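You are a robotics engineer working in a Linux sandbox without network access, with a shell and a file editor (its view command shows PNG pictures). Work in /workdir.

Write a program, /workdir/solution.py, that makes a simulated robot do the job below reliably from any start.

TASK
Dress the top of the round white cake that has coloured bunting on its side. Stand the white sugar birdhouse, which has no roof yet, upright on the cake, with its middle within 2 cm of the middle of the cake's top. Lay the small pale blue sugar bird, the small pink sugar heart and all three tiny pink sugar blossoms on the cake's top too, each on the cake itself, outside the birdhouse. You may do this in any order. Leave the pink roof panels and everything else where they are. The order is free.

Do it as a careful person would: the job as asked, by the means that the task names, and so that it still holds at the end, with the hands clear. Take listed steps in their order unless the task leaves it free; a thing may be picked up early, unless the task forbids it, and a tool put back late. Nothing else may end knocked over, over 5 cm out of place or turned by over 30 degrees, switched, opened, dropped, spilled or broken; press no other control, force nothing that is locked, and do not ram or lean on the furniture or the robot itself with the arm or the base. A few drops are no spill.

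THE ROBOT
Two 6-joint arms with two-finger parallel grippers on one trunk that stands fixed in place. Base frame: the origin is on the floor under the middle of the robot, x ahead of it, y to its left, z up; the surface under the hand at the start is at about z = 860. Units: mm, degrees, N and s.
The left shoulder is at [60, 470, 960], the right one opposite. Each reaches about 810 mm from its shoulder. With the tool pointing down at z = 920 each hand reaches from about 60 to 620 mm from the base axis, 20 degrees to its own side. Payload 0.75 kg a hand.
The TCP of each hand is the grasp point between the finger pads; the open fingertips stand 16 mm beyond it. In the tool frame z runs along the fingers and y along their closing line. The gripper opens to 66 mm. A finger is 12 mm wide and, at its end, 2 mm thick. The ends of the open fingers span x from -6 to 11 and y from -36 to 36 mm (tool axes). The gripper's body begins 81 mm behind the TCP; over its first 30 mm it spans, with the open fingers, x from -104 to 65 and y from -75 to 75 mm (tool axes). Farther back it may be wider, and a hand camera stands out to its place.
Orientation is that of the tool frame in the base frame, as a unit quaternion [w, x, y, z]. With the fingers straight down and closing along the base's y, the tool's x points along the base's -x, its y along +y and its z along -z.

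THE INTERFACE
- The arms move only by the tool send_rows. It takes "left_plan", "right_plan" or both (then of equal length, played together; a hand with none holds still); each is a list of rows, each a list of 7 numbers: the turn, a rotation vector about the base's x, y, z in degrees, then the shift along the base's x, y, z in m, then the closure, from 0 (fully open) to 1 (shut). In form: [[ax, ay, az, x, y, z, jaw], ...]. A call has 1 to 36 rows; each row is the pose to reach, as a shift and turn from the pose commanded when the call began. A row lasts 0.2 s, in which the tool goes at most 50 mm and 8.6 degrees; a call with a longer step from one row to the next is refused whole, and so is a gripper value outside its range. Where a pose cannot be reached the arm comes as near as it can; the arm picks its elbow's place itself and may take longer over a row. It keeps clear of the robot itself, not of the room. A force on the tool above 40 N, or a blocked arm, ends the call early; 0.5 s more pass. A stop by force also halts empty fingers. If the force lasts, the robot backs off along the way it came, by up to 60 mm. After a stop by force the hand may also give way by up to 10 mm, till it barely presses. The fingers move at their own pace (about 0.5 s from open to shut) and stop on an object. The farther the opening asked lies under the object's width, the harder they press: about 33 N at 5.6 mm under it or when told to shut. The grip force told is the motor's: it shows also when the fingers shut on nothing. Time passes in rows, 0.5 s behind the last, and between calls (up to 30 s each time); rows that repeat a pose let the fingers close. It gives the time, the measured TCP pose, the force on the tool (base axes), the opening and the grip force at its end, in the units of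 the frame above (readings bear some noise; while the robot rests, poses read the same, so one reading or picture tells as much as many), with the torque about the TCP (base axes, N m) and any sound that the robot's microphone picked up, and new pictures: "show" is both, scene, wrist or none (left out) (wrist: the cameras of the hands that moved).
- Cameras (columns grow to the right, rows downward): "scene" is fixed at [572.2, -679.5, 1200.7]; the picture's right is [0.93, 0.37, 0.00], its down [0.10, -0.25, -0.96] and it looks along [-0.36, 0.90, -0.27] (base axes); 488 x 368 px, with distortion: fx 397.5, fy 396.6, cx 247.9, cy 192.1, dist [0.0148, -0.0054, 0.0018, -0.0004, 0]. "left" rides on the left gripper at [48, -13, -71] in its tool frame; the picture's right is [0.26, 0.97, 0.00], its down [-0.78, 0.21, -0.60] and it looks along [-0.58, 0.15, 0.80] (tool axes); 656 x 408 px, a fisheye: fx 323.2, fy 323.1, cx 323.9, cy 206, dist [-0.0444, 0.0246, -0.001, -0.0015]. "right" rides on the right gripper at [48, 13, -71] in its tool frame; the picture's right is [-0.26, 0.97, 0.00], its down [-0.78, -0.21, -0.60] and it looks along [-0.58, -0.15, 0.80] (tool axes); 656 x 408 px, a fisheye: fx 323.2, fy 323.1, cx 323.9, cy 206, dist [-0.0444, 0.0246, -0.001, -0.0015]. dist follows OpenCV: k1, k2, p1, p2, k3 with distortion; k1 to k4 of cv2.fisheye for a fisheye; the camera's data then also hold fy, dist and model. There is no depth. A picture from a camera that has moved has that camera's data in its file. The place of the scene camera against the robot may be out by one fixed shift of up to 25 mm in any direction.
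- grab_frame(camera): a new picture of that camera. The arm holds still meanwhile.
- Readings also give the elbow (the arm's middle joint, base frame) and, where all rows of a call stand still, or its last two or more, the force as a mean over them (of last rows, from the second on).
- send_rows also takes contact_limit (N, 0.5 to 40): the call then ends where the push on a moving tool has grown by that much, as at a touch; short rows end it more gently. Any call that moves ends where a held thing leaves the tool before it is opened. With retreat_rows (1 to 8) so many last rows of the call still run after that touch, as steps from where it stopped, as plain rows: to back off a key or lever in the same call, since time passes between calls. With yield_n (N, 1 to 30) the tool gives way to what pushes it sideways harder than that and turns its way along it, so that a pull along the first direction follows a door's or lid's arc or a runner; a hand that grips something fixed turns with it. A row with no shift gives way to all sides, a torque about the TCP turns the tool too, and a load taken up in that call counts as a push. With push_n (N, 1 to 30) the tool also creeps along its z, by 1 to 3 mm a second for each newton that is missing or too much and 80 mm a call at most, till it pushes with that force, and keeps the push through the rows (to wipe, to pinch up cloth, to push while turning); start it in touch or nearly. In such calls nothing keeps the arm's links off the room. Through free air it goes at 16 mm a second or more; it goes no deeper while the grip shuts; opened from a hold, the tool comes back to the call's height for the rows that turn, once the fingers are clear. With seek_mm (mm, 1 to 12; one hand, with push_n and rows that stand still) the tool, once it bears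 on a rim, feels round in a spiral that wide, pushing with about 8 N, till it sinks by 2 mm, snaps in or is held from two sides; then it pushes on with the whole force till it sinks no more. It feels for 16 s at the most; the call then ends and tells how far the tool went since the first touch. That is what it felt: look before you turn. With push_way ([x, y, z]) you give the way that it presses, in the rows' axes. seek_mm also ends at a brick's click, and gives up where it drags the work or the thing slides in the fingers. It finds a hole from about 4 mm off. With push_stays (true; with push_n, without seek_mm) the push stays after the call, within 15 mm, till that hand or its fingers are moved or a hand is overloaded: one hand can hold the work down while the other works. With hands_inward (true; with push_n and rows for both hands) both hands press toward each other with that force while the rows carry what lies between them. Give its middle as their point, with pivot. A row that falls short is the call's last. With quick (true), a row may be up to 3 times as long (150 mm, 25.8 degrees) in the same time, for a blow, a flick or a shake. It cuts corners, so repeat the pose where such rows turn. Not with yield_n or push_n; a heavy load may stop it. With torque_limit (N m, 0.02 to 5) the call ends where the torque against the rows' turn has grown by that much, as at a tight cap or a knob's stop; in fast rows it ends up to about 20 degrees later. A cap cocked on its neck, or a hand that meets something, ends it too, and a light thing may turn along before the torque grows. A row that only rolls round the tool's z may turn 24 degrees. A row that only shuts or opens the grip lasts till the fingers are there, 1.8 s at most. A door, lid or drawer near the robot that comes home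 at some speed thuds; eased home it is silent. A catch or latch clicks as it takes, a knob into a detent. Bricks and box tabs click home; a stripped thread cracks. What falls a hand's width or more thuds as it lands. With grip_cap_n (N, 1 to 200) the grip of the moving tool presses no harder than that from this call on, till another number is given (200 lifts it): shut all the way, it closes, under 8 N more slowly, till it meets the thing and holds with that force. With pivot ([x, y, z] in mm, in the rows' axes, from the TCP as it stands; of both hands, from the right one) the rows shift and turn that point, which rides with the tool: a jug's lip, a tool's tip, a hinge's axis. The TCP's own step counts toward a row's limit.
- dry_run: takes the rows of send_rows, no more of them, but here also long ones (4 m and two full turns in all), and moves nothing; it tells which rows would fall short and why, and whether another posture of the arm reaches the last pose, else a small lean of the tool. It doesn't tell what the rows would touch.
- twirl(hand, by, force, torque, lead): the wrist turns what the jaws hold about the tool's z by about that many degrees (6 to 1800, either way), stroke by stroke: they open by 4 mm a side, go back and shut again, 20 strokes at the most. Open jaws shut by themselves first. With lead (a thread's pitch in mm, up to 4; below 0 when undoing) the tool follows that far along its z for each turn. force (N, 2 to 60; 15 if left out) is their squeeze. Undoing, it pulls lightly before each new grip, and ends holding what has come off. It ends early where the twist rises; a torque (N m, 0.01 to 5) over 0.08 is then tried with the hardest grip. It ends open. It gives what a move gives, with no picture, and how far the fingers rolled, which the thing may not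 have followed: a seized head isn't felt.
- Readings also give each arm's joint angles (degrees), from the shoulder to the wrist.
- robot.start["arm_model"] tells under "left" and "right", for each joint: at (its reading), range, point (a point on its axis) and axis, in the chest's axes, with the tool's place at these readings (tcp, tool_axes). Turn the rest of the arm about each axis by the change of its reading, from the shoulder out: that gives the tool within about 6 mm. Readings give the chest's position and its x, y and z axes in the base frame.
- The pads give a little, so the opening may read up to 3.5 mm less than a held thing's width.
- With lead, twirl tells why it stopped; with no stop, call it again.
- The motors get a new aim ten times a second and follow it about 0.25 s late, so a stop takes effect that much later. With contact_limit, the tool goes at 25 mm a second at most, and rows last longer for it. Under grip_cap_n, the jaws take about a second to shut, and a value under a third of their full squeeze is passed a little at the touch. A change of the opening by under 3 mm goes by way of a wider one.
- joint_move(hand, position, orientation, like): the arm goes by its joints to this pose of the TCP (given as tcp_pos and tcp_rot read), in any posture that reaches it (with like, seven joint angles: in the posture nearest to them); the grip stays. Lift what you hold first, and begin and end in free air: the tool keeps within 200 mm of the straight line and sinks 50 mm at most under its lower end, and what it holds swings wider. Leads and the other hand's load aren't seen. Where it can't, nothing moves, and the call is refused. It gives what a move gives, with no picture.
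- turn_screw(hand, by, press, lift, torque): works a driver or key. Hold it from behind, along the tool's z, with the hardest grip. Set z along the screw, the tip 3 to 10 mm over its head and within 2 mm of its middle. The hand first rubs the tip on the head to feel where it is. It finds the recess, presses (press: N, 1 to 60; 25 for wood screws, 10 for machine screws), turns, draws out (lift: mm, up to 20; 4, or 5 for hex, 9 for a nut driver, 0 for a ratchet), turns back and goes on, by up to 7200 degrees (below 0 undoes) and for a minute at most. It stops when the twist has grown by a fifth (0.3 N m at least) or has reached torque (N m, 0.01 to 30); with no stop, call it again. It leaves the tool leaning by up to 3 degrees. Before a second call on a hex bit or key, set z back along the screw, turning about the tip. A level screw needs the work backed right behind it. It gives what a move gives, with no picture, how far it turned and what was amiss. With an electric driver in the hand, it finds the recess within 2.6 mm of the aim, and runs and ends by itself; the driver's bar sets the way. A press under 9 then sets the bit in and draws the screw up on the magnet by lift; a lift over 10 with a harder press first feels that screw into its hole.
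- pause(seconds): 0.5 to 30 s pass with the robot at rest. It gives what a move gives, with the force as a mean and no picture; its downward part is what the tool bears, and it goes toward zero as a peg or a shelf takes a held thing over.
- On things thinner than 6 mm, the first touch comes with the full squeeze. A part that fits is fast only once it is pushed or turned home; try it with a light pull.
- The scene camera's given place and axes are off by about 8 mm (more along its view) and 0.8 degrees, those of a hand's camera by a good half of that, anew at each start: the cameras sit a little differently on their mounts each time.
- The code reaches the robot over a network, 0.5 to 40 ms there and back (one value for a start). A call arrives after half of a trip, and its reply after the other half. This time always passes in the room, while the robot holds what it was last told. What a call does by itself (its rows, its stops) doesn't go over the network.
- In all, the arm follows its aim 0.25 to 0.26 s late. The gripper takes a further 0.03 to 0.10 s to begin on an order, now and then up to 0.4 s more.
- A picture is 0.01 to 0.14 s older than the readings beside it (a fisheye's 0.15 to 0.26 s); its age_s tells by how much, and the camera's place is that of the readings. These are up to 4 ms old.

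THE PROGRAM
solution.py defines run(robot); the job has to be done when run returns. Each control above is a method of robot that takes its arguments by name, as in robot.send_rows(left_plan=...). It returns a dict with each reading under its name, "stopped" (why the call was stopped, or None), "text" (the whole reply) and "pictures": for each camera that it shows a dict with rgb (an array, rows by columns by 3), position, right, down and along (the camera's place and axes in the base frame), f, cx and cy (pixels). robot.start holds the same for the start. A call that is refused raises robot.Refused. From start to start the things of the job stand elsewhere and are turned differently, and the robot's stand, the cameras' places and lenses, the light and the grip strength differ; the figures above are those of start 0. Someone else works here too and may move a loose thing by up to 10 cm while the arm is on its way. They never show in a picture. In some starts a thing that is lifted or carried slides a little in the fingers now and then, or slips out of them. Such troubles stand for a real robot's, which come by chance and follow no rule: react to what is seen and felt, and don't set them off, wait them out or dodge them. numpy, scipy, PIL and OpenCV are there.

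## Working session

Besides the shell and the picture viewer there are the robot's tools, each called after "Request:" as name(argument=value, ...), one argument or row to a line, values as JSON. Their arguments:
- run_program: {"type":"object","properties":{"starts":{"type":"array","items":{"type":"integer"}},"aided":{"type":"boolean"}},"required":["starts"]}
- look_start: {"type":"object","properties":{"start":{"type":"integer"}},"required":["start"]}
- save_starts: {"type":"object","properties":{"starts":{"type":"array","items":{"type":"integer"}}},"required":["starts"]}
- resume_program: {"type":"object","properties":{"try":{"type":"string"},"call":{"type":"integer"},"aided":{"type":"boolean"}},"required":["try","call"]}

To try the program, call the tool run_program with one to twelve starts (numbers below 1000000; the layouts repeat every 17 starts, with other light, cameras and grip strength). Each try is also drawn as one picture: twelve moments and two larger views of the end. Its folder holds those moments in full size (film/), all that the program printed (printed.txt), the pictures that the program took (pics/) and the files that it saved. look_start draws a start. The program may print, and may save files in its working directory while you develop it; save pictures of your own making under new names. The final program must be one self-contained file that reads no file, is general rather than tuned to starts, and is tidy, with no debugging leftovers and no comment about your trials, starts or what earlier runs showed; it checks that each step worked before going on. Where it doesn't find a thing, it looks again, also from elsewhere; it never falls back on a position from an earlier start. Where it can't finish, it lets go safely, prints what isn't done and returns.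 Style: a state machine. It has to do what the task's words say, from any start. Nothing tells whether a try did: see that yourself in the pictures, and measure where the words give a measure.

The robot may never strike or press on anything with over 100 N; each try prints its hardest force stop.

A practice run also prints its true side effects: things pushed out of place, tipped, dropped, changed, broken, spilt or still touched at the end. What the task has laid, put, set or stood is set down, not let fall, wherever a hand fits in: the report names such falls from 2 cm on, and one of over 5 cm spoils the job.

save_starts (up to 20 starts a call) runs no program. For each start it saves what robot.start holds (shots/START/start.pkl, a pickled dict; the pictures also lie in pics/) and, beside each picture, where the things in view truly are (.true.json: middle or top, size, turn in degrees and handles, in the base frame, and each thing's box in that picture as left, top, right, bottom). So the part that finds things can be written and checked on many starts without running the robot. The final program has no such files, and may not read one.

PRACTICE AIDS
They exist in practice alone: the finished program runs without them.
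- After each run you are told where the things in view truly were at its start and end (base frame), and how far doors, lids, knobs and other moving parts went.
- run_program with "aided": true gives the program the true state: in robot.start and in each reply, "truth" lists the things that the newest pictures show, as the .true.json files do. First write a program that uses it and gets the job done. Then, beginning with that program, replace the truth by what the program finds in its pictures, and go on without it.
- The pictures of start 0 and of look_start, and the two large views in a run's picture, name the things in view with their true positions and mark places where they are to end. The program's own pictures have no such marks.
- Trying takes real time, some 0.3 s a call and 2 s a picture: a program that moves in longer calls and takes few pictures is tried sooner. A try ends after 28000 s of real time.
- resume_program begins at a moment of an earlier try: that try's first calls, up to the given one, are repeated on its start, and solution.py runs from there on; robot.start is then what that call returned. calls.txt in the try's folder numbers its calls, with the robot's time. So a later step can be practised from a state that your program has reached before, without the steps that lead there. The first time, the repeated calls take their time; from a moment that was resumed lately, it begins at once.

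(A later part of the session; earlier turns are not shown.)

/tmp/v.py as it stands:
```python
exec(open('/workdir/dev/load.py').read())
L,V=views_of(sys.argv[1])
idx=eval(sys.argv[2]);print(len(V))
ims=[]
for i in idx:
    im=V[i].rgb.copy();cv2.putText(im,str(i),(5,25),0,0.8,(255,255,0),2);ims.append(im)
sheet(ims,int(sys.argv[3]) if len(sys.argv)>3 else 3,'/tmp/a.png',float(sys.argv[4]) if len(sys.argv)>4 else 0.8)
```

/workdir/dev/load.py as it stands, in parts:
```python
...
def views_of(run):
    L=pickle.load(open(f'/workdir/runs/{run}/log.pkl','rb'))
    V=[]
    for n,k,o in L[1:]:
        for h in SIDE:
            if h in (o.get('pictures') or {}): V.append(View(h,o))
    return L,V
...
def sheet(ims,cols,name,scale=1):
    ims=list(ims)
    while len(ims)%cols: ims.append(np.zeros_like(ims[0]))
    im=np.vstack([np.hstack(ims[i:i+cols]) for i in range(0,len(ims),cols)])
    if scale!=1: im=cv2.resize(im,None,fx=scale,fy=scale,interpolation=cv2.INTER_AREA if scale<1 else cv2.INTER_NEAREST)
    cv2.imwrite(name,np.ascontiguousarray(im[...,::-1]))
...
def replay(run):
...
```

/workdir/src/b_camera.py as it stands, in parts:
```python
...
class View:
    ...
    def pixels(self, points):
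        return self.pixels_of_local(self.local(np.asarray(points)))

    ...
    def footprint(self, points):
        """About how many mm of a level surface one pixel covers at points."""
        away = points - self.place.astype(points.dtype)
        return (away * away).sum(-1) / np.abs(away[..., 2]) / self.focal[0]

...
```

Request:
run_program(
  starts=[0,6,15],
)

```text
start 0: the program ran to its end; ended at 448 s after 203 calls; force stops 0; side effects: none; picture: runs/008_start0/film.png
truly, at the start (base frame, mm): sugar bird middle [503.0, 207.0, 862.0], turned 102.0 degrees; display cake top top [340.0, 0.0, 960.0], turned -90.0 degrees; sugar blossom middle [454.0, -238.0, 862.0], turned 72.0 degrees; sugar blossom middle [373.0, -131.0, 862.0], turned 65.0 degrees; sugar blossom middle [403.0, 236.0, 862.0], turned 31.0 degrees; sugar heart middle [427.0, 162.0, 861.0], turned -27.0 degrees; sugar birdhouse middle [329.0, -240.0, 905.0], turned 0.0 degrees; display cake middle [340.0, 0.0, 910.0], turned -90.0 degrees; kitchen scale tare button middle [524.0, 680.0, 879.0], slid to -0.0 (shut 0.0, open 2.0); dried paste offcut middle [541.0, 624.0, 862.0], turned -55.0 degrees; gum paste ball middle [600.0, 530.0, 884.0]; kitchen scale middle [610.0, 735.0, 869.0], turned -90.0 degrees
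truly, at the end (base frame, mm): sugar bird middle [291.0, -2.0, 962.0], turned -76.0 degrees; display cake top top [340.0, 0.0, 960.0], turned -90.0 degrees; sugar blossom middle [315.0, -44.0, 962.0], turned 74.0 degrees; sugar blossom middle [366.0, 44.0, 962.0], turned -18.0 degrees; sugar heart middle [306.0, 37.0, 961.0], turned -50.0 degrees; sugar birdhouse middle [338.0, 1.0, 1005.0], turned 56.0 degrees
truly, parts that move: kitchen scale tare button slides from 0 (shut) to 2 (open) mm: -0 at the start, -0 to -0 on the way, -0 at the end; plunger button slides from 0 (shut) to 5 (open) mm: -0 at the start, -0 to -0 on the way, -0 at the end; turntable plate turns from 0 (shut) to 360 (open) degrees: -0 at the start, -0 to -0 on the way, -0 at the end
294.  -10. 1075.    9.   15.]
finish birdhouse [ 294.  -10. 1075.    9.   15.]
The cake is dressed.
.
.
.
.
.
.
.
.
.
.
.
.
.
.
.
.
.
.
.
.
.
.
.
.
.
.
.
.
.
.
.
.
.
.
.
.
.
.
.
.
.
.
.
.
.
.
.
.
.
.
.
.
.
.
.
.
.
.
.
.
.
.
.
.
.
.
.
.
.
.
.
.
.
.
.
.
.
.
.
.
.
.
.
.
.
.
.
.
.
.
.
.
.
.
.
.
.
.
.
.
.
.
.
.
.
.
.
.
.
.
.
.
.
.
.
.
.
.
.
.
.
.
.
.
.
.
.
.
.
.
.
.
.
.
.
.
.
.
.
.
.
.
.
.
.
.
.
.
.
.
.
.
.
.
.
.
.
.
.
.
.
.
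.
.
.
.
.
.
.
.
.
.
.
.
.
.
.
.
.
.
.
.
.
.
.
.
.
.
.
.
.
.
.
.
.
.
.
.
.
.
.
.
.
.
.
.
.
.
.
.
.
.
.
.
.
.
.
.
.
.
.
.
.
.
.
.
.
.
.
.
.
.
.
.
.
.
.
.
.
.
.
.
.
.
.
.
.
.
.
.
.
.
.
.
.
.
.
.
.
.
.
.
.
.
.
.
.
.
.
.
.
.
.
.
.
.
.
.
.
.
.
.
.
.
.
.
.
.
.
.
.
.
.
.
.
.
.
.
.
.
.
.
.
.
.
.
.
.
.
.
.
.
.
.
.
.
.
.
.
.
.
.
.
.
.
.
.
.
.
.
.
.
.
.
.
.
.
.
.
.
.
.
.
.
.
.
.
.
.
.
.
.
.
.
.
.
.
.
.
.
.
.
.
.
.
.
.
.
.
.
.
.
.
.
.
.
.
.
.
.
.
.
.
.
.
.
.
.
.
.
.
.
.
.
.
.
.
.
.
.
.
.
.
.
.
.
.
.
.
.
.
.
.
.
.
.
.
.
.
.
.
.
.
.
.
.
.
.
.
.
.
.
.
.
.
.
.
.
.
.
.
.
.
.
.
.
.
.
.
.
.
.
.
.
.
.
.
.
.
.
.
.
.
.
.
.
.
.
.
.
.
.
.
.
.
.
.
.
.
.
.
.
.
.
.
.
.
.
.
.
.
.
.
.
.
.
.
.
.
.
.
.
.
.
.
.
.
.
.
.
.
.
.
.
.
.
.
.
.
.
.
.
.
.
.
.
.
.
.
.
.
.
.
.
.
.
.
.
.
.
.
.
.
.
.
.
.
.
.
.
.
.
.
.
.
.
.
.
.
.
.
.
.
.
.
.
.
.
.
.
.
.
.
.
.
.
.
.
.
.
.
.
.
.
.
.
.
.
.
.
.
.
.
.
.
.
.
.
.
.
.
.
.
.
.
.
.
.
.
.
.
.
.
.
.
.
.
.
.
.
.
.
.
.
.
.
.
.
.
.
.
.
.
.
.
.
.
.
.
.
.
.
.
.
.
.
.
.
.
.
.
.
.
.
.
.
.
.
.
.
.
.
.
.
.
.
.
.
.
.
.
.
.
.
.
.
.
.
.
.
.
.
.
.
.
.
.
.
.
.
.
.
.
.
.
.
.
.
.
.
.
.
.
.
.
.
.
.
.
.
.
.
.
.
.
.
.
.
.
.
.
.
.
.
.
.
.
.
.
.
.
.
.
.
.
.
.
.
.
.
.
.
.
.
.
.
.
.
.
.
.
.
.
.
.
.
.
.
.
.
.
.
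.
.
.
.
.
.
.
.
.
.
.
.
.
.
.
.
.
.
.
.
.
.
.
.
.
.
.
.
.
.
.
.
.
.
.
.
.
.
.
.
.
.
.
.
.
.
.
.
.
.
.
.
.
.
.
.
.
.
.
.
.
.
.
.
.
.
.
.
.
.
.
.
.
.
.
.
.
.
.
.
.
.
.
.
.
.
.
.
.
.
.
.
.
.
.
.
.
.
.
.
.
.
.
.
.
.
.
.
.
.
.
.
.
.
.
.
.
.
.
.
.
.
.
.
.
.
.
.
.
.
.
.
.
.
.
.
.
.
.
.
.
.
.
.
.
.
.
.
.
.
.
.
.
.
.
.
.
.
.
.
.
.
.
.
.
.
.
.
.
.
.
.
.
.
.
.
.
.
.
.
.
.
.
.
.
.
.
.
.
.
.
.
.
.
.
.
.
.
.
.
.
.
.
.
.
.
.
.
.
.
.
.
.
.
.
.
.
.
.
.
.
.
.
.
.
.
.
.
.
.
.
.
.
.
.
.
.
.
.
.
.
.
.
.
.
.
.
.
.
.
.
.
.
.
.
.
.
.
.
.
.
.
.
.
.
.
.
.
.
.
.
.
.
.
.
.
.
.
.
.
.
.
.
.
.
.
.
.
.
.
.
.
.
.
.
.
.
.
.
.
.
.
.
.
.
.
.
.
.
.
.
.
.
.
.
.
.
.
.
.
.
.
.
.
.
.
.
.
.
.
.
.
.
.
.
.
.
.
.
.
.
.
.
.
.
.
.
.
.
.
.
.
.
.
.
.
.
.
.
.
.
.
.
.
.
.
.
.
.
.
.
.
.
.
.
.
.
.
.
.
.
.
.
.
.
.
.
.
.
.
.
.
.
.
.
.
.
.
.
.
.
.
.
.
.
.
.
.
.
.
.
.
.
.
.
.
.
.
.
.
.
.
.
.
.
.
.
.
.
.
.
.
.
.
.
.
.
.

start 6: the program ran to its end; ended at 432 s after 213 calls; force stops 0; side effects: none; picture: runs/008_start6/film.png
truly, at the start (base frame, mm): sugar bird middle [475.0, 78.0, 862.0], turned -77.0 degrees; display cake top top [340.0, 0.0, 960.0], turned -90.0 degrees; sugar blossom middle [381.0, -176.0, 862.0], turned 124.0 degrees; sugar blossom middle [370.0, -233.0, 862.0], turned -135.0 degrees; sugar heart middle [262.0, 127.0, 861.0], turned -52.0 degrees; sugar birdhouse middle [435.0, -152.0, 905.0], turned 0.0 degrees; display cake middle [340.0, 0.0, 910.0], turned -90.0 degrees
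truly, at the end (base frame, mm): sugar bird middle [305.0, 31.0, 962.0], turned -56.0 degrees; display cake top top [340.0, 0.0, 960.0], turned -90.0 degrees; sugar blossom middle [290.0, 2.0, 962.0], turned -116.0 degrees; sugar heart middle [366.0, 44.0, 961.0], turned -73.0 degrees; sugar birdhouse middle [339.0, 4.0, 1005.0], turned 55.0 degrees
truly, parts that move: plunger button slides from 0 (shut) to 5 (open) mm: -0 at the start, -0 to -0 on the way, -0 at the end; turntable plate turns from 0 (shut) to 360 (open) degrees: -0 at the start, -0 to -0 on the way, -0 at the end
291.  -10. 1075.    9.   15.]
finish birdhouse [ 291.  -10. 1075.    9.   15.]
The cake is dressed.
.
.
.
.
.
.
.
.
.
.
.
.
.
.
.
.
.
.
.
.
.
.
.
.
.
.
.
.
.
.
.
.
.
.
.
.
.
.
.
.
.
.
.
.
.
.
.
.
.
.
.
.
.
.
.
.
.
.
.
.
.
.
.
.
.
.
.
.
.
.
.
.
.
.
.
.
.
.
.
.
.
.
.
.
.
.
.
.
.
.
.
.
.
.
.
.
.
.
.
.
.
.
.
.
.
.
.
.
.
.
.
.
.
.
.
.
.
.
.
.
.
.
.
.
.
.
.
.
.
.
.
.
.
.
.
.
.
.
.
.
.
.
.
.
.
.
.
.
.
.
.
.
.
.
.
.
.
.
.
.
.
.
.
.
.
.
.
.
.
.
.
.
.
.
.
.
.
.
.
.
.
.
.
.
.
.
.
.
.
.
.
.
.
.
.
.
.
.
.
.
.
.
.
.
.
.
.
.
.
.
.
.
.
.
.
.
.
.
.
.
.
.
.
.
.
.
.
.
.
.
.
.
.
.
.
.
.
.
.
.
.
.
.
.
.
.
.
.
.
.
.
.
.
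.
.
.
.
.
.
.
.
.
.
.
.
.
.
.
.
.
.
.
.
.
.
.
.
.
.
.
.
.
.
.
.
.
.
.
.
.
.
.
.
.
.
.
.
.
.
.
.
.
.
.
.
.
.
.
.
.
.
.
.
.
.
.
.
.
.
.
.
.
.
.
.
.
.
.
.
.
.
.
.
.
.
.
.
.
.
.
.
.
.
.
.
.
.
.
.
.
.
.
.
.
.
.
.
.
.
.
.
.
.
.
.
.
.
.
.
.
.
.
.
.
.
.
.
.
.
.
.
.
.
.
.
.
.
.
.
.
.
.
.
.
.
.
.
.
.
.
.
.
.
.
.
.
.
.
.
.
.
.
.
.
.
.
.
.
.
.
.
.
.
.
.
.
.
.
.
.
.
.
.
.
.
.
.
.
.
.
.
.
.
.
.
.
.
.
.
.
.
.
.
.
.
.
.
.
.
.
.
.
.
.
.
.
.
.
.
.
.
.
.
.
.
.
.
.
.
.
.
.
.
.
.
.
.
.
.
.
.
.
.
.
.
.
.
.
.
.
.
.
.
.
.
.
.
.
.
.
.
.
.
.
.
.
.
.
.
.
.
.
.
.
.
.
.
.
.
.
.
.
.
.
.
.
.
.
.
.
.
.
.
.
.
.
.
.
.
.
.
.
.
.
.
.
.
.
.
.
.
.
.
.
.
.
.
.
.
.
.
.
.
.
.
.
.
.
.
.
.
.
.
.
.
.
.
.
.
.
.
.
.
.
.
.
.
.
.
.
.
.
.
.
.
.
.
.
.
.
.
.
.
.
.
.
.
.
.
.
.
.
.
.
.
.
.
.
.
.
.
.
.
.
.
.
.
.
.
.
.
.
.
.
.
.
.
.
.
.
.
.
.
.
.
.
.
.
.
.
.
.
.
.
.
.
.
.
.
.
.
.
.
.
.
.
.
.
.
.
.
.
.
.
.
.
.
.
.
.
.
.
.
.
.
.
.
.
.
.
.
.
.
.
.
.
.
.
.
.
.
.
.
.
.
.
.
.
.
.
.
.
.
.
.
.
.
.
.
.
.
.
.
.
.
.
.
.
.
.
.
.
.
.
.
.
.
.
.
.
.
.
.
.
.
.
.
.
.
.
.
.
.
.
.
.
.
.
.
.
.
.
.
.
.
.
.
.
.
.
.
.
.
.
.
.
.
.
.
.
.
.
.
.
.
.
.
.
.
.
.
.
.
.
.
.
.
.
.
.
.
.
.
.
.
.
.
.
.
.
.
.
.
.
.
.
.
.
.
.
.
.
.
.
.
.
.
.
.
.
.
.
.
.
.
.
.
.
.
.
.
.
.
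.
.
.
.
.
.
.
.
.
.
.
.
.
.
.
.
.
.
.
.
.
.
.
.
.
.
.
.
.
.
.
.
.
.
.
.
.
.
.
.
.
.
.
.
.
.
.
.
.
.
.
.
.
.
.
.
.
.
.
.
.
.
.
.
.
.
.
.
.
.
.
.
.
.
.
.
.
.
.
.
.
.
.
.
.
.
.
.
.
.
.
.
.
.
.
.
.
.
.
.
.
.
.
.
.
.
.
.
.
.
.
.
.
.
.
.
.
.
.
.
.
.
.
.
.
.
.
.
.
.
.
.
.
.
.
.
.
.
.
.
.
.
.
.
.
.
.
.
.
.
.
.
.
.
.
.
.
.
.
.
.
.
.
.
.
.
.
.
.
.
.
.
.
.
.
.
.
.
.
.
.
.
.
.
.
.
.
.
.
.
.
.
.
.
.
.
.
.
.
.
.
.
.
.
.
.
.
.
.
.
.
.
.
.
.
.
.
.
.
.
.
.
.
.
.
.
.
.
.
.
.
.
.
.
.
.
.
.
.
.
.
.
.
.
.
.
.
.
.
.
.
.
.
.
.
.
.
.
.
.
.
.
.
.
.
.
.
.
.
.
.
.
.
.
.
.
.
.
.
.
.
.
.
.
.
.
.
.
.
.
.
.
.
.
.
.
.
.
.
.
.
.
.
.
.
.
.
.
.
.
.
.
.
.
.
.
.
.
.
.
.
.
.
.
.
.
.
.
.
.
.
.
.
.
.
.
.
.
.
.
.
.
.
.
.
.
.

start 15: the program ran to its end; ended at 819 s after 284 calls; force stops 0; side effects: sugar bird was dropped, not set down; sugar bird was let fall 10 cm into its place; picture: runs/008_start15/film.png
truly, at the start (base frame, mm): sugar bird middle [371.0, 112.0, 862.0], turned 34.0 degrees; display cake top top [340.0, 0.0, 960.0], turned -90.0 degrees; sugar blossom middle [339.0, -292.0, 862.0], turned -123.0 degrees; sugar blossom middle [400.0, -252.0, 862.0], turned -149.0 degrees; sugar blossom middle [477.0, 128.0, 862.0], turned -152.0 degrees; sugar heart middle [403.0, 150.0, 861.0], turned 62.0 degrees; sugar birdhouse middle [451.0, -305.0, 905.0], turned 0.0 degrees; display cake middle [340.0, 0.0, 910.0], turned -90.0 degrees
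truly, at the end (base frame, mm): sugar bird middle [333.0, 156.0, 872.0], turned 80.0 degrees; display cake top top [340.0, 0.0, 960.0], turned -90.0 degrees; sugar blossom middle [313.0, -45.0, 962.0], turned -124.0 degrees; sugar blossom middle [381.0, -24.0, 962.0], turned -105.0 degrees; sugar blossom middle [314.0, 43.0, 962.0], turned -151.0 degrees; sugar heart middle [293.0, 11.0, 961.0], turned 55.0 degrees; sugar birdhouse middle [451.0, -305.0, 905.0], turned 0.0 degrees
truly, parts that move: plunger button slides from 0 (shut) to 5 (open) mm: -0 at the start, -0 to -0 on the way, -0 at the end; turntable plate turns from 0 (shut) to 360 (open) degrees: -0 at the start, -0 to -0 on the way, -0 at the end
] cake [343.88  -1.64 860.  ]
finish bird [ 349.  179. 1042. -110.    8.]
Not done: bird, birdhouse
.
.
.
.
.
.
.
.
.
.
.
.
.
.
.
.
.
.
.
.
.
.
.
.
.
.
.
.
.
.
.
.
.
.
.
.
.
.
.
.
.
.
.
.
.
.
.
.
.
.
.
.
.
.
.
.
.
.
.
.
.
.
.
.
.
.
.
.
.
.
.
.
.
.
.
.
.
.
.
.
.
.
.
.
.
.
.
.
.
.
.
.
.
.
.
.
.
.
.
.
.
.
.
.
.
.
.
.
.
.
.
.
.
.
.
.
.
.
.
.
.
.
.
.
.
.
.
.
.
.
.
.
.
.
.
.
.
.
.
.
.
.
.
.
.
.
.
.
.
.
.
.
.
.
.
.
.
.
.
.
.
.
.
.
.
.
.
.
.
.
.
.
.
.
.
.
.
.
.
.
.
.
.
.
.
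.
.
.
.
.
.
.
.
.
.
.
.
.
.
.
.
.
.
.
.
.
.
.
.
.
.
.
.
.
.
.
.
.
.
.
.
.
.
.
.
.
.
.
.
.
.
.
.
.
.
.
.
.
.
.
.
.
.
.
.
.
.
.
.
.
.
.
.
.
.
.
.
.
.
.
.
.
.
.
.
.
.
.
.
.
.
.
.
.
.
.
.
.
.
.
.
.
.
.
.
.
.
.
.
.
.
.
.
.
.
.
.
.
.
.
.
.
.
.
.
.
.
.
.
.
.
.
.
.
.
.
.
.
.
.
.
.
.
.
.
.
.
.
.
.
.
.
.
.
.
.
.
.
.
.
.
.
.
.
.
.
.
.
.
.
.
.
.
.
.
.
.
.
.
.
.
.
.
.
.
.
.
.
.
.
.
.
.
.
.
.
.
.
.
.
.
.
.
.
.
.
.
.
.
.
.
.
.
.
.
.
.
.
.
.
.
.
.
.
.
.
.
.
.
.
.
.
.
.
.
.
.
.
.
.
.
.
.
.
.
.
.
.
.
.
.
.
.
.
.
.
.
.
.
.
.
.
.
.
.
.
.
.
.
.
.
.
.
.
.
.
.
.
.
.
.
.
.
.
.
.
.
.
.
.
.
.
.
.
.
.
.
.
.
.
.
.
.
.
.
.
.
.
.
.
.
.
.
.
.
.
.
.
.
.
.
.
.
.
.
.
.
.
.
.
.
.
.
.
.
.
.
.
.
.
.
.
.
.
.
.
.
.
.
.
.
.
.
.
.
.
.
.
.
.
.
.
.
.
.
.
.
.
.
.
.
.
.
.
.
.
.
.
.
.
.
.
.
.
.
.
.
.
.
.
.
.
.
.
.
.
.
.
.
.
.
.
.
.
.
.
.
.
.
.
.
.
.
.
.
.
.
.
.
.
.
.
.
.
.
.
.
.
.
.
.
.
.
.
.
.
.
.
.
.
.
.
.
.
.
.
.
.
.
.
.
.
.
.
.
.
.
.
.
.
.
.
.
.
.
.
.
.
.
.
.
.
.
.
.
.
.
.
.
.
.
.
.
.
.
.
.
.
.
.
.
.
.
.
.
.
.
.
.
.
.
.
.
.
.
.
.
.
.
.
.
.
.
.
.
.
.
.
.
.
.
.
.
.
.
.
.
.
.
.
.
.
.
.
.
.
.
.
.
.
.
.
.
.
.
.
.
.
.
.
.
.
.
.
.
.
.
.
.
.
.
.
.
.
.
.
.
.
.
.
.
.
.
.
.
.
.
.
.
.
.
.
.
.
.
.
.
.
.
.
.
.
.
.
.
.
.
.
.
.
.
.
.
.
.
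.
.
.
.
.
.
.
.
.
.
.
.
.
.
.
.
.
.
.
.
.
.
.
.
.
.
.
.
.
.
.
.
.
.
.
.
.
.
.
.
.
.
.
.
.
.
.
.
.
.
.
.
.
.
.
.
.
.
.
.
.
.
.
.
.
.
.
.
.
.
.
.
.
.
.
.
.
.
.
.
.
.
.
.
.
.
.
.
.
.
.
.
.
.
.
.
.
.
.
.
.
.
.
.
.
.
.
.
.
.
.
.
.
.
.
.
.
.
.
.
.
.
.
.
.
.
.
.
.
.
.
.
.
.
.
.
.
.
.
.
.
.
.
.
.
.
.
.
.
.
.
.
.
.
.
.
.
.
.
.
.
.
.
.
.
.
.
.
.
.
.
.
.
.
.
.
.
.
.
.
.
.
.
.
.
.
.
.
.
.
.
.
.
.
.
.
.
.
.
.
.
.
.
.
.
.
.
.
.
.
.
.
.
.
.
.
.
.
.
.
.
.
.
.
.
.
.
.
.
.
.
.
.
.
.
.
.
.
.
.
.
.
.
.
.
.
.
.
.
.
.
.
.
.
.
.
.
.
.
.
.
.
.
.
.
.
.
.
.
.
.
.
.
.
.
.
.
.
.
.
.
.
.
.
.
.
.
.
.
.
.
.
.
.
.
.
.
.
.
.
.
.
.
.
.
.
.
.
.
.
.
.
.
.
.
.
.
.
.
.
.
.
.
.
.
.
.
.
.
.
.
.
.
.
.
.
.
.
.
.
.
.
.
.
.
.
.
.
.
.
.
.
.
.
.
.
.
.
.
.
.
.
.
.
.
.
.
.
.
.
.
.
.
.
.
.
.
.
.
.
.
.
.
.
.
.
.
.
.
.
.
.
.
.
.
.
.
.
.
.
.
.
.
.
.
.
.
.
.
.
.
.
.
.
.
```

```bash
cd /workdir; cat > dev/rec.py <<'EOF'


import pickle as _pk, sys as _sys
class _Rec:
    def __init__(s, r): s._r = r; s.start = r.start; s.Refused = r.Refused; s.log = [('start', {}, r.start)]; s.pics = 0
    def __getattr__(s, n):
        def f(**k):
            o = getattr(s._r, n)(**k); s.log.append((n, k, o))
            if o.get('pictures'): print(f'   [pic {s.pics} call {len(s.log)-1} t {o["clock"]}]'); s.pics += 1
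            return o
        return f
_run = run
def run(robot):
    np.set_printoptions(precision=2, suppress=True, linewidth=200)
    r = _Rec(robot); out = _sys.stdout; _sys.stdout = open('log.txt', 'w')
    try: _run(r)
    finally:
        _sys.stdout.close(); _sys.stdout = out
        _pk.dump(r.log, open('log.pkl', 'wb'))
        print(open('log.txt').read().splitlines()[-1])
EOF
grep -v "^\.$" runs/008_start15/printed.txt | cut -c1-220 | head -40; grep -v "^\.$" runs/008_start15/printed.txt | grep -v "^   " | cut -c1-100 | sed -n '14,200p' | awk '{print $1,$2}' | tr '\n' ';' | cut -c1-1500;  python /tmp/v.py 008_start15 "[10,11,12,13,14,15]"
```

```text
survey None None
agreement [np.int64(434), np.int64(401)] {'left': array([-0.3 ,  0.13, -0.39,  0.7 , -0.78,  3.02]), 'right': array([ 0.5 , -0.02,  0.06, -1.39, -0.9 ,  5.08])}
choose None None
   pieces [('blossom', [480.0, 128.0, 860.0]), ('heart', [405.0, 149.0, 860.0]), ('bird', [373.0, 109.0, 860.0]), ('blossom', [341.0, -293.0, 860.0]), ('blossom', [403.0, -254.0, 860.0])] house [ 454.2  -306.56  860.  ] 
approach bird None
align bird [ 406.  139.  977. -140.   21.]
   moved [ 0.04 -0.42  0.  ] [ 374.52  110.74  860.   -150.     26.  ] 8.4
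take bird [ 375.  111.  882. -150.   26.]
   lower 14 [ 0.08 -0.23 -0.55] 5.2
   lower 9 [ 0.18 -0.33  0.04] 6.6
   lower 6 [-0.81  0.08 -0.47] 5.7
   lower 3.5 [-1.23 -0.1  -0.59] 5.0
   touch 862.0 [-1.23 -0.2   0.91] 5.2
   touch 860.5 [-1.14 -0.3   2.31] 10.6
   width 17.9 26.16787789748412 7.0 [-0.24 -1.17  2.73]
carry bird [ 375.  110.  883. -150.   26.]
carry: the bird has left the fingers
recover bird [296.  19. 977. -80.  26.]
choose bird [ 292.   43. 1042.  -80.   26.]
   pieces [('blossom', [480.0, 128.0, 860.0]), ('heart', [405.0, 149.0, 860.0]), ('blossom', [341.0, -293.0, 860.0]), ('blossom', [403.0, -254.0, 860.0])] house [ 454.05 -306.41  860.  ] cake [343.53   0.04 860.  ]
approach heart [ 292.   43. 1042.  -80.   26.]
align heart [405. 149. 977.  40.   0.]
align: the heart isn't under the hand
recover heart [404. 149. 882. -80.   8.]
choose heart [ 403.  156. 1027.  -80.    8.]
   pieces [('blossom', [341.0, -293.0, 860.0]), ('blossom', [403.0, -254.0, 860.0]), ('bird', [365.0, 106.0, 860.0]), ('heart', [453.0, 73.0, 860.0]), ('blossom', [480.0, 128.0, 860.0])] house [ 454.05 -306.41  860.  ] c
approach bird [ 403.  156. 1027.  -80.    8.]
align bird [ 409.  143.  977. -140.   26.]
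   moved [0.91 0.24 0.  ] [ 366.33  105.92  860.   -150.     31.  ] 4.1
take bird [ 366.  106.  882. -150.   31.]
   lower 14 [-1.19 -1.16 -1.  ] 5.4
   lower 9 [ 0.49  0.15 -0.72] 5.1
   lower 6 [ 0.53  0.17 -0.42] 5.1
   lower 3.5 [0.73 0.07 0.47] 6.7
   touch 862.0 [0.27 0.63 1.17] 8.9
   touch 860.5 [0.48 0.4  2.68] 7.6
   touch 859.0 [0.51 0.36 4.28] 8.9
   width 16.2 20.54949459025103 7.0 [0.25 1.26 3.08]
take: stopped in row 4 (left hand): the held thing left the tool; the commanded pose is now the measured one
recover bird [ 368.  109.  868. -150.   31.]
recover heart;choose heart;approach bird;align bird;take bird;take: stopped;recover bird;choose bird;approach heart;align heart;take heart;carry heart;lay heart;verify heart;choose heart;approach bird;align bird;take bird;carry bird;carry: stopped;recover bird;choose bird;approach blossom;align blossom;take blossom;carry blossom;lay blossom;verify blossom;choose blossom;approach blossom;align blossom;take blossom;carry blossom;lay blossom;verify blossom;choose blossom;approach blossom;align blossom;take blossom;carry blossom;lay blossom;verify blossom;choose blossom;search blossom;choose blossom;search blossom;choose blossom;search blossom;choose blossom;search blossom;choose blossom;approach bird;approach: the;recover bird;choose bird;search bird;choose bird;search bird;choose bird;search bird;choose bird;search bird;choose bird;search bird;choose bird;approach bird;approach: the;recover bird;choose bird;search bird;choose bird;search bird;choose bird;search bird;choose bird;search bird;choose bird;search bird;choose bird;approach bird;approach: the;recover bird;choose bird;search bird;choose bird;search bird;choose bird;search bird;choose bird;search bird;choose bird;search bird;choose bird;approach bird;approach: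 the;recover bird;choose bird;search bird;choose bird;search bird;choose bird;search bird;choose bird;search bird;choose bird;search bird;choose bird;approach bird;approach: the;recover bird;choose bird;search bird;choose bird;search bird;choose bird;search bird;ch
108
```

View /tmp/a.png

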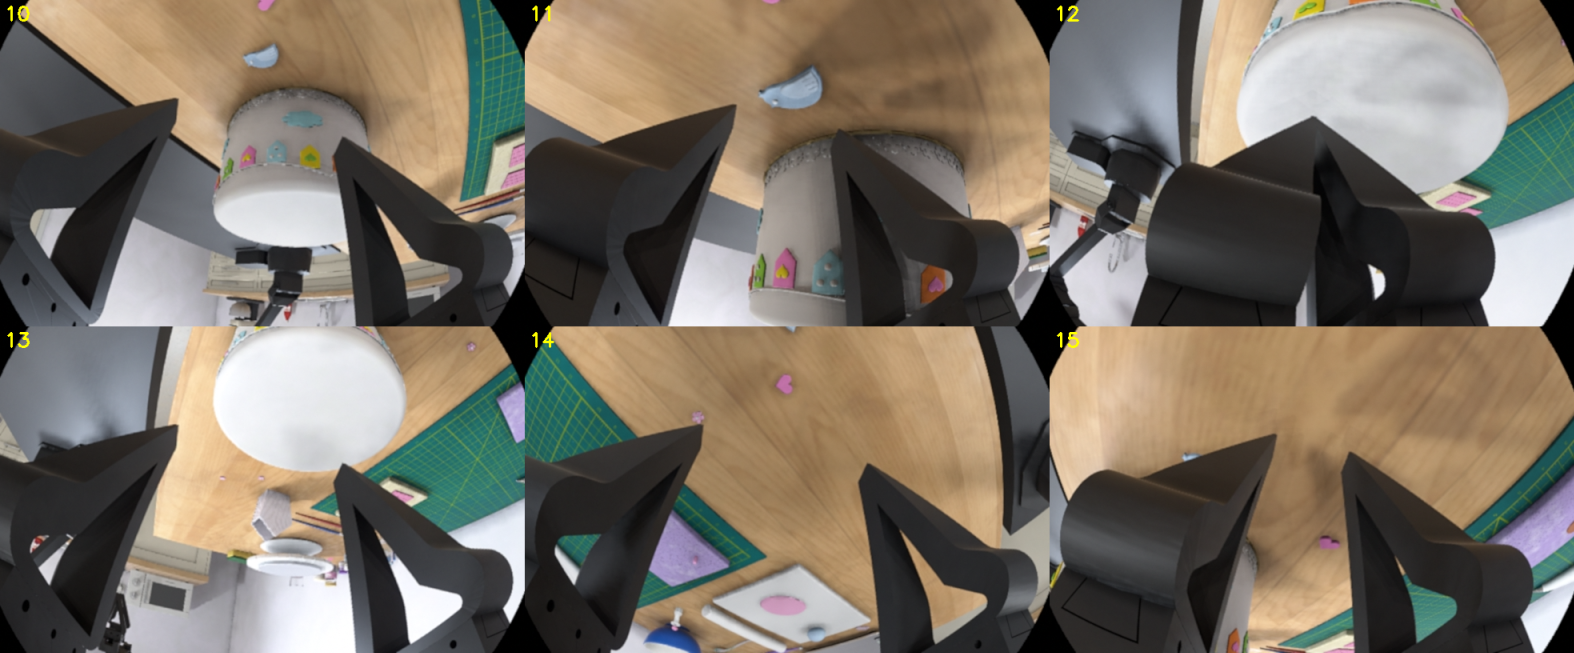

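```bash
cd /workdir; for r in 007_start0 008_start0 008_start6 008_start15; do echo $r; grep -v "^\.$" runs/$r/printed.txt | grep -A0 "^take \|width" | paste - - | cut -c1-170; done 2>&1 | grep -v "^$" | head -40; python /tmp/v.py 008_start0 "[31,32,33,34,35,36]"
```

```text
007_start0
   moved [-0.51 -0.18  0.  ] Grasp(hand='left', stance=array([ 511.28,  204.72,  860.  , -120.  ,    0.  ]), height=np.float64(0.0), width=np.float64(18.374070667461034),
take bird [ 511.  205.  882. -120.    0.]	--
   width 17.1 18.374070667461034 7.9 [-0.78  0.27 -0.08]	--
   moved [-0.84 -0.82  0.  ] Grasp(hand='left', stance=array([430.97, 162.26, 860.  , -40.  ,   0.  ]), height=np.float64(0.0), width=np.float64(12.820368590448085), open
take heart [431. 162. 882. -40.   0.]	--
   width 13.3 12.820368590448085 7.9 [ 1.24  1.46 -0.07]	--
   moved [-0.64 -0.64  0.  ] Grasp(hand='left', stance=array([406.21, 235.22, 860.  , -30.  ,   0.  ]), height=np.float64(0.0), width=np.float64(10.774608105989703), open
take blossom [406. 235. 882. -30.   0.]	--
   width 9.4 10.774608105989703 16.0 [0.4  0.98 0.08]	
008_start0
take heart [431. 163. 882. -40.   0.]	--
   width 12.6 12.820368590448085 9.2 [-0.59  0.3   0.98]	--
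take bird [486. 264. 882.  50.   0.]	--
   width 17.4 19.397091366561913 5.9 [-0.3   0.21  0.46]	--
take blossom [407. 236. 882. -30.   0.]	--
   width 8.9 10.51838381096695 15.2 [0.28 0.42 0.12]	--
take blossom [ 378. -132.  882.   90.    0.]	--
   width 17.3 10.5 6.3 [-0.86 -0.32  0.1 ]	--
take blossom [ 378. -132.  882.   90.    0.]	--
   width 9.6 10.5 13.0 [0.98 0.04 0.1 ]	--
take blossom [ 458. -240.  882.   30.    0.]	--
   width 9.7 10.330833408480164 5.5 [ 0.02 -0.85  0.28]	--
take birdhouse [ 332. -240.  970.   -0.   15.]	--
   width 45.4 45.0 9.6 [ 0.62  0.27 -1.6 ]	
008_start6
take bird [ 475.   83.  882. -120.    8.]	--
   width 17.0 18.38083646023798 8.3 [0.09 0.1  0.48]	--
take heart [266. 130. 882. -60.   8.]	--
   width 13.0 12.918155253610692 5.7 [-0.82 -0.65  1.71]	--
take blossom [451. 232. 882. -30.   0.]	--
   width 9.9 10.330833408480164 5.1 [ 0.34  0.48 -0.05]	--
take blossom [ 383. -176.  882.   20.   15.]	--
   width 9.2 10.645479328434586 18.0 [-0.69  1.95  2.13]	--
take blossom [ 372. -233.  882.   40.    0.]	--
   width 9.7 10.398053142039792 14.8 [ 0.53 -0.39  0.92]	--
take heart [371.  50. 982. -50.   8.]	--
   width 13.1 12.99293173774365 7.6 [-0.92  0.32  1.67]	--
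take birdhouse [ 438. -152.  970.   -0.   15.]	--
   width 45.4 45.0 10.0 [-0.31 -0.83 -2.47]	
44
```

View /tmp/a.png

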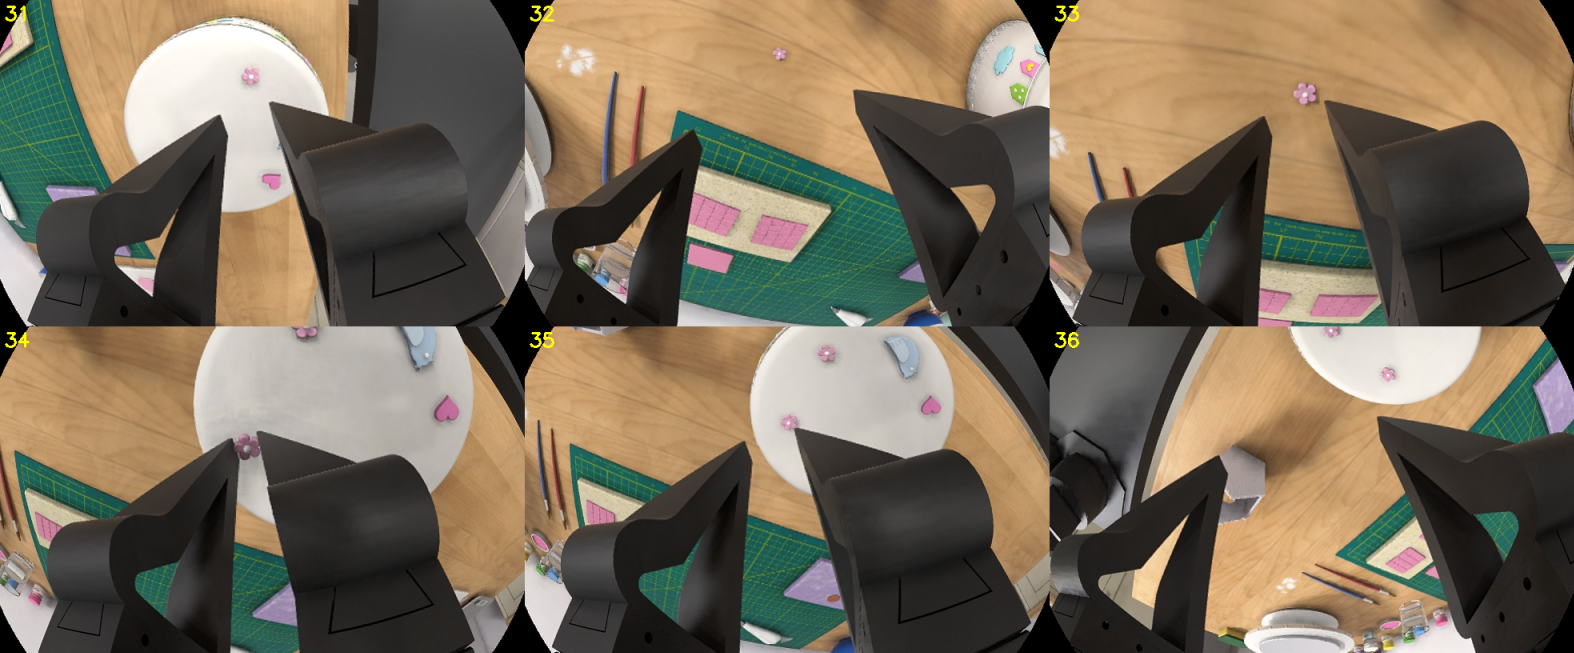

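```bash
cd /workdir; grep -v "^\.$" runs/008_start6/printed.txt | tail -52 | cut -c1-260 | grep -v "lower\|moved"; cat > /tmp/v2.py <<'EOF'
exec(open('/workdir/dev/load.py').read())
ims=[]
for r in sys.argv[1:]:
    L,V=views_of(r);ims+=[v.rgb for v in V[-6:]]
sheet(ims,3,'/tmp/a.png',0.8)
EOF
python /tmp/v2.py 008_start0 008_start6
```

```text
   lay [368.11  47.08 960.   -40.     8.  ] 13.1
   touch 964.5 [ 0.51 -0.16  4.5 ] 5.4
   touch 963.0 [0.39 0.03 3.3 ] 6.5
   touch 961.5 [ 0.28 -0.09  3.2 ] 5.8
   touch 960.0 [ 0.55 -0.6   3.99] 5.7
   touch 958.5 [ 0.34 -0.32  3.4 ] 6.5
   touch 957.0 [ 0.33 -0.32  4.4 ] 6.9
   touch 955.5 [ 0.66 -0.6   6.02] 16.3
verify heart [368.  47. 978. -40.   8.]
choose heart [ 364.   51. 1018.  -40.    8.]
   pieces [('bird', [304.0, 33.0, 960.0]), ('blossom', [384.0, -19.0, 960.0]), ('blossom', [292.0, 4.0, 960.0]), ('blossom', [317.0, -40.0, 960.0]), ('heart', [370.0, 47.0, 960.0])] house [ 436.35 -150.1   860.  ] cake [342.85   2.97 860.  ]
approach birdhouse [ 364.   51. 1018.  -40.    8.]
align birdhouse [ 416. -151. 1003.    1.   15.]
take birdhouse [ 438. -152.  970.   -0.   15.]
   width 45.4 45.0 10.0 [-0.31 -0.83 -2.47]
carry birdhouse [ 438. -152.  948.   -0.   15.]
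lay birdhouse [ 343.    3. 1055.   55.   15.]
   lay [ 342.85    2.97 1028.     55.     15.  ] 45.4
   touch 1042.0 [-1.69  1.04 -3.82] -1.9
   touch 1040.0 [-1.39  0.93 -3.22] 9.2
   touch 1038.0 [-1.1   0.33 -3.42] 9.7
   touch 1036.0 [-1.09  0.63 -3.32] 8.6
   touch 1034.0 [-0.99  0.63 -4.12] 9.3
   touch 1032.0 [-0.89  0.43 -3.62] 9.4
   touch 1030.0 [-0.64  1.08 -1.62] 8.9
   touch 1028.0 [-0.55  1.04 -2.03] 9.1
   touch 1026.0 [-0.41  1.19 -0.23] 10.1
   touch 1024.0 [-0.39  1.13  1.68] 9.6
verify birdhouse [ 338.   -5. 1071.   55.   15.]
choose birdhouse [ 323.  -29. 1111.   55.   15.]
   pieces [('blossom', [292.0, 4.0, 960.0]), ('blossom', [317.0, -40.0, 960.0]), ('heart', [370.0, 47.0, 960.0]), ('bird', [305.0, 31.0, 960.0]), ('blossom', [385.0, -23.0, 960.0])] house [342.42   3.57 960.  ] cake [344.52   0.69 860.  ]
inspect birdhouse [ 323.  -29. 1111.   55.   15.]
choose birdhouse [ 319.  -42. 1075.   59.   15.]
   pieces [('heart', [370.0, 47.0, 960.0]), ('blossom', [293.0, 1.0, 960.0]), ('bird', [306.0, 31.0, 960.0]), ('blossom', [317.0, -44.0, 960.0]), ('blossom', [386.0, -23.0, 960.0])] house [342.42   3.57 960.  ] cake [343.77  -0.96 860.  ]
inspect birdhouse [ 319.  -42. 1075.   59.   15.]
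choose birdhouse [ 318.   42. 1075.  -59.   15.]
   pieces [('blossom', [317.0, -44.0, 960.0]), ('blossom', [386.0, -23.0, 960.0]), ('blossom', [293.0, 5.0, 960.0]), ('bird', [305.0, 34.0, 960.0]), ('heart', [370.0, 47.0, 960.0])] house [342.42   3.57 960.  ] cake [342.56   3.3  860.  ]
inspect birdhouse [ 318.   42. 1075.  -59.   15.]
choose birdhouse [ 291.  -10. 1075.    9.   15.]
   pieces [('blossom', [386.0, -23.0, 960.0]), ('heart', [370.0, 47.0, 960.0]), ('blossom', [292.0, 2.0, 960.0]), ('bird', [305.0, 31.0, 960.0]), ('blossom', [316.0, -43.0, 960.0])] house [342.42   3.57 960.  ] cake [341.14   0.14 860.  ]
inspect birdhouse [ 291.  -10. 1075.    9.   15.]
finish birdhouse [ 291.  -10. 1075.    9.   15.]
The cake is dressed.
```

View /tmp/a.png

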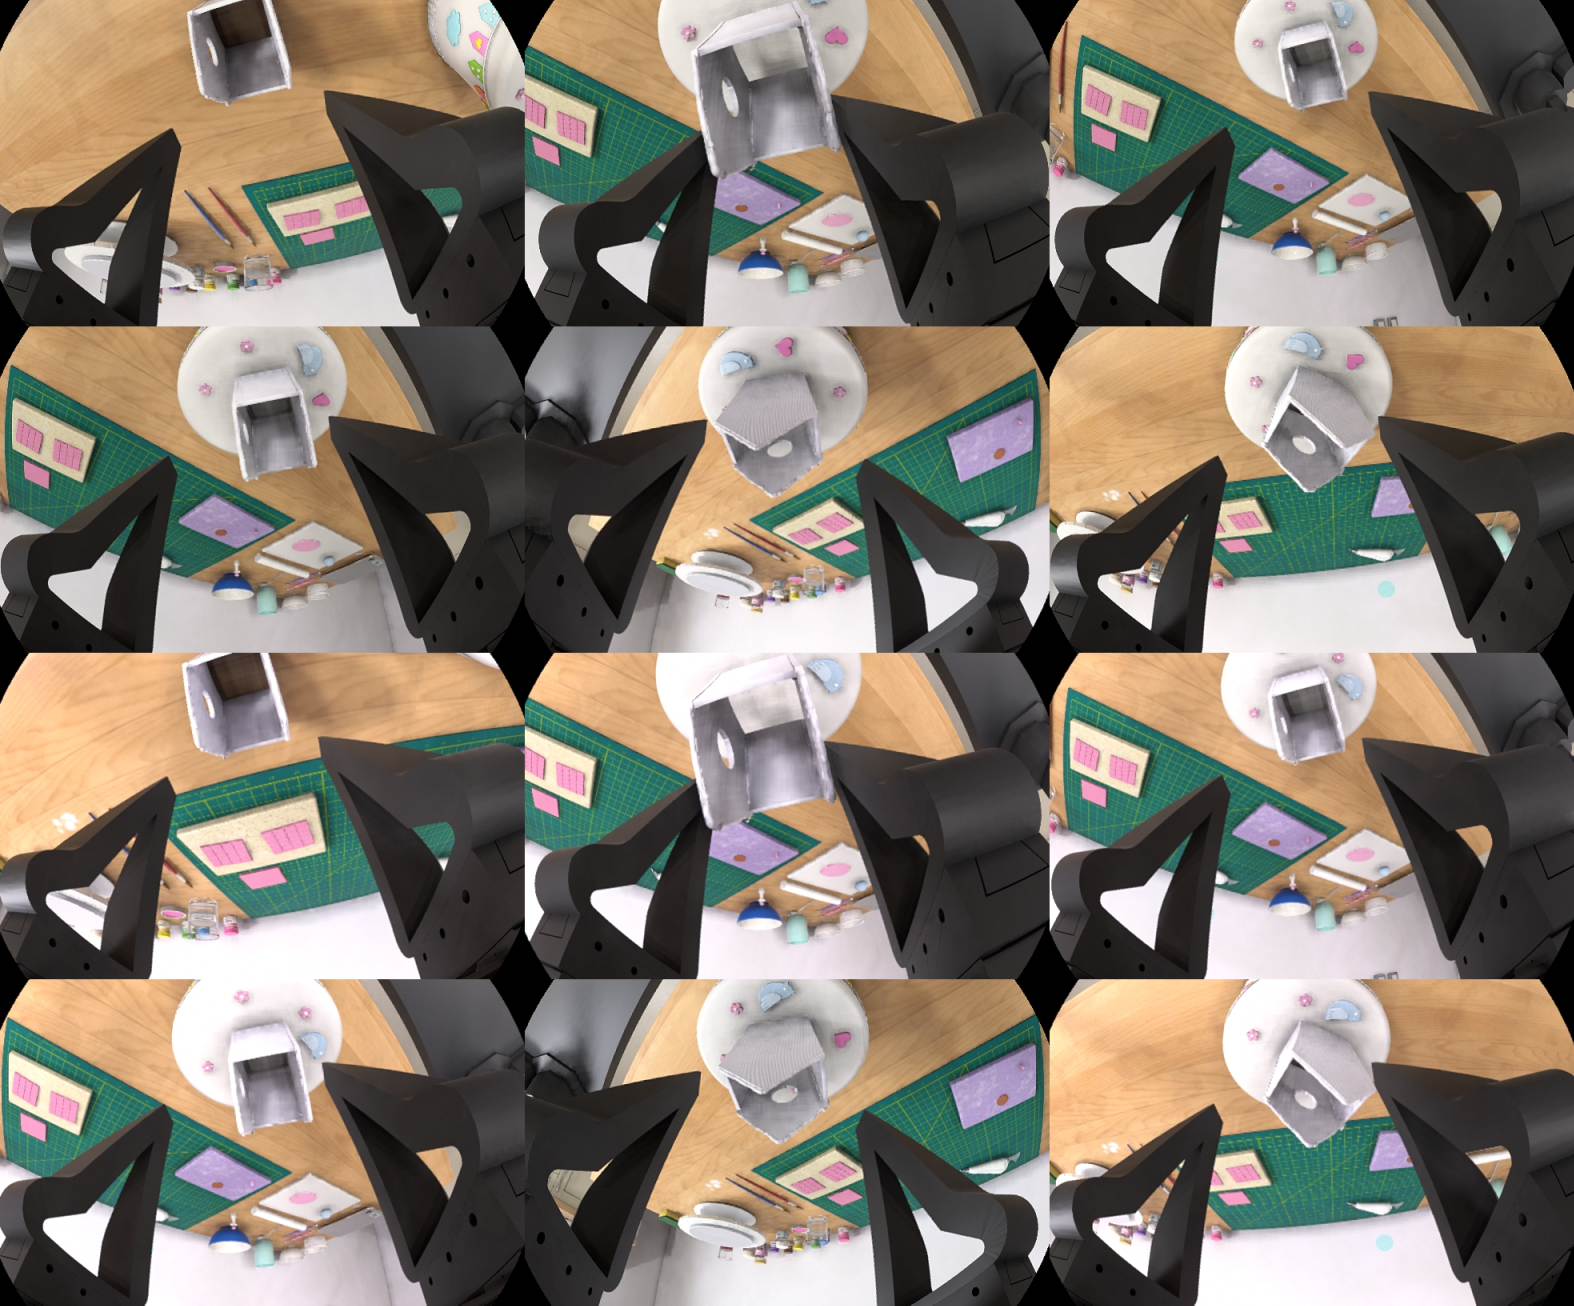

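```bash
cd /workdir; grep -v "^\.$" runs/008_start15/printed.txt | grep -B1 -A16 "^take bird" | sed -n '36,80p' | cut -c1-170; cat > /tmp/t9.py <<'EOF'
exec(open('/workdir/dev/load.py').read())
L,V,C=replay('008_start15')
P=np.array([336,155,868.]);ims=[]
for i,v in enumerate(V[28:],28):
    p=v.pixels(P)
    if 40<p[0]<616 and 40<p[1]<368 and v.free[int(p[1]),int(p[0])]>.9 and v.footprint(P)<1.1:
        im=cv2.resize(v.rgb[int(p[1])-40:int(p[1])+40,int(p[0])-40:int(p[0])+40],None,fx=2.5,fy=2.5,interpolation=cv2.INTER_CUBIC);cv2.putText(im,str(i),(2,20),0,.6,(0,0,0));ims.append(im)
sheet(ims[:12],6,'/tmp/a.png')
EOF
python /tmp/t9.py
```

```text
   moved [-0.24 -0.58  0.  ] [ 454.48   73.81  860.   -160.      8.  ] 2.2
take heart [ 454.   74.  882. -160.    8.]
--
   moved [ 0.01 -0.47  0.  ] [ 358.29  103.21  860.   -140.     31.  ] 5.6
take bird [ 358.  103.  882. -140.   31.]
   lower 14 [0.69 0.15 2.52] 5.3
   lower 9 [0.08 0.13 2.09] 4.9
   lower 6 [ 0.56 -0.47  0.89] 5.3
   lower 3.5 [-0.77  0.06 -0.03] 5.3
   touch 862.0 [-0.91  0.06  1.17] 6.8
   touch 860.5 [-0.81 -0.14  2.67] 10.0
   width 16.3 22.52819440187678 7.6 [-0.11 -1.24  3.08]
carry bird [ 358.  103.  883. -140.   31.]
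carry: stopped in row 11 (left hand): the held thing left the tool; the commanded pose is now the measured one
recover bird [ 359.   96.  973. -136.   31.]
choose bird [ 380.  117. 1038. -136.   31.]
   pieces [('blossom', [341.0, -293.0, 860.0]), ('blossom', [403.0, -254.0, 860.0]), ('blossom', [480.0, 128.0, 860.0])] house [ 453.45 -305.49  860.  ] cake [343.62  -0.
approach blossom [ 380.  117. 1038. -136.   31.]
align blossom [473. 134. 977. -40.   0.]
   moved [ 0.07 -0.39  0.  ] [479.69 128.24 860.   -40.     0.  ] 0.1
take blossom [480. 128. 882. -40.   0.]
```

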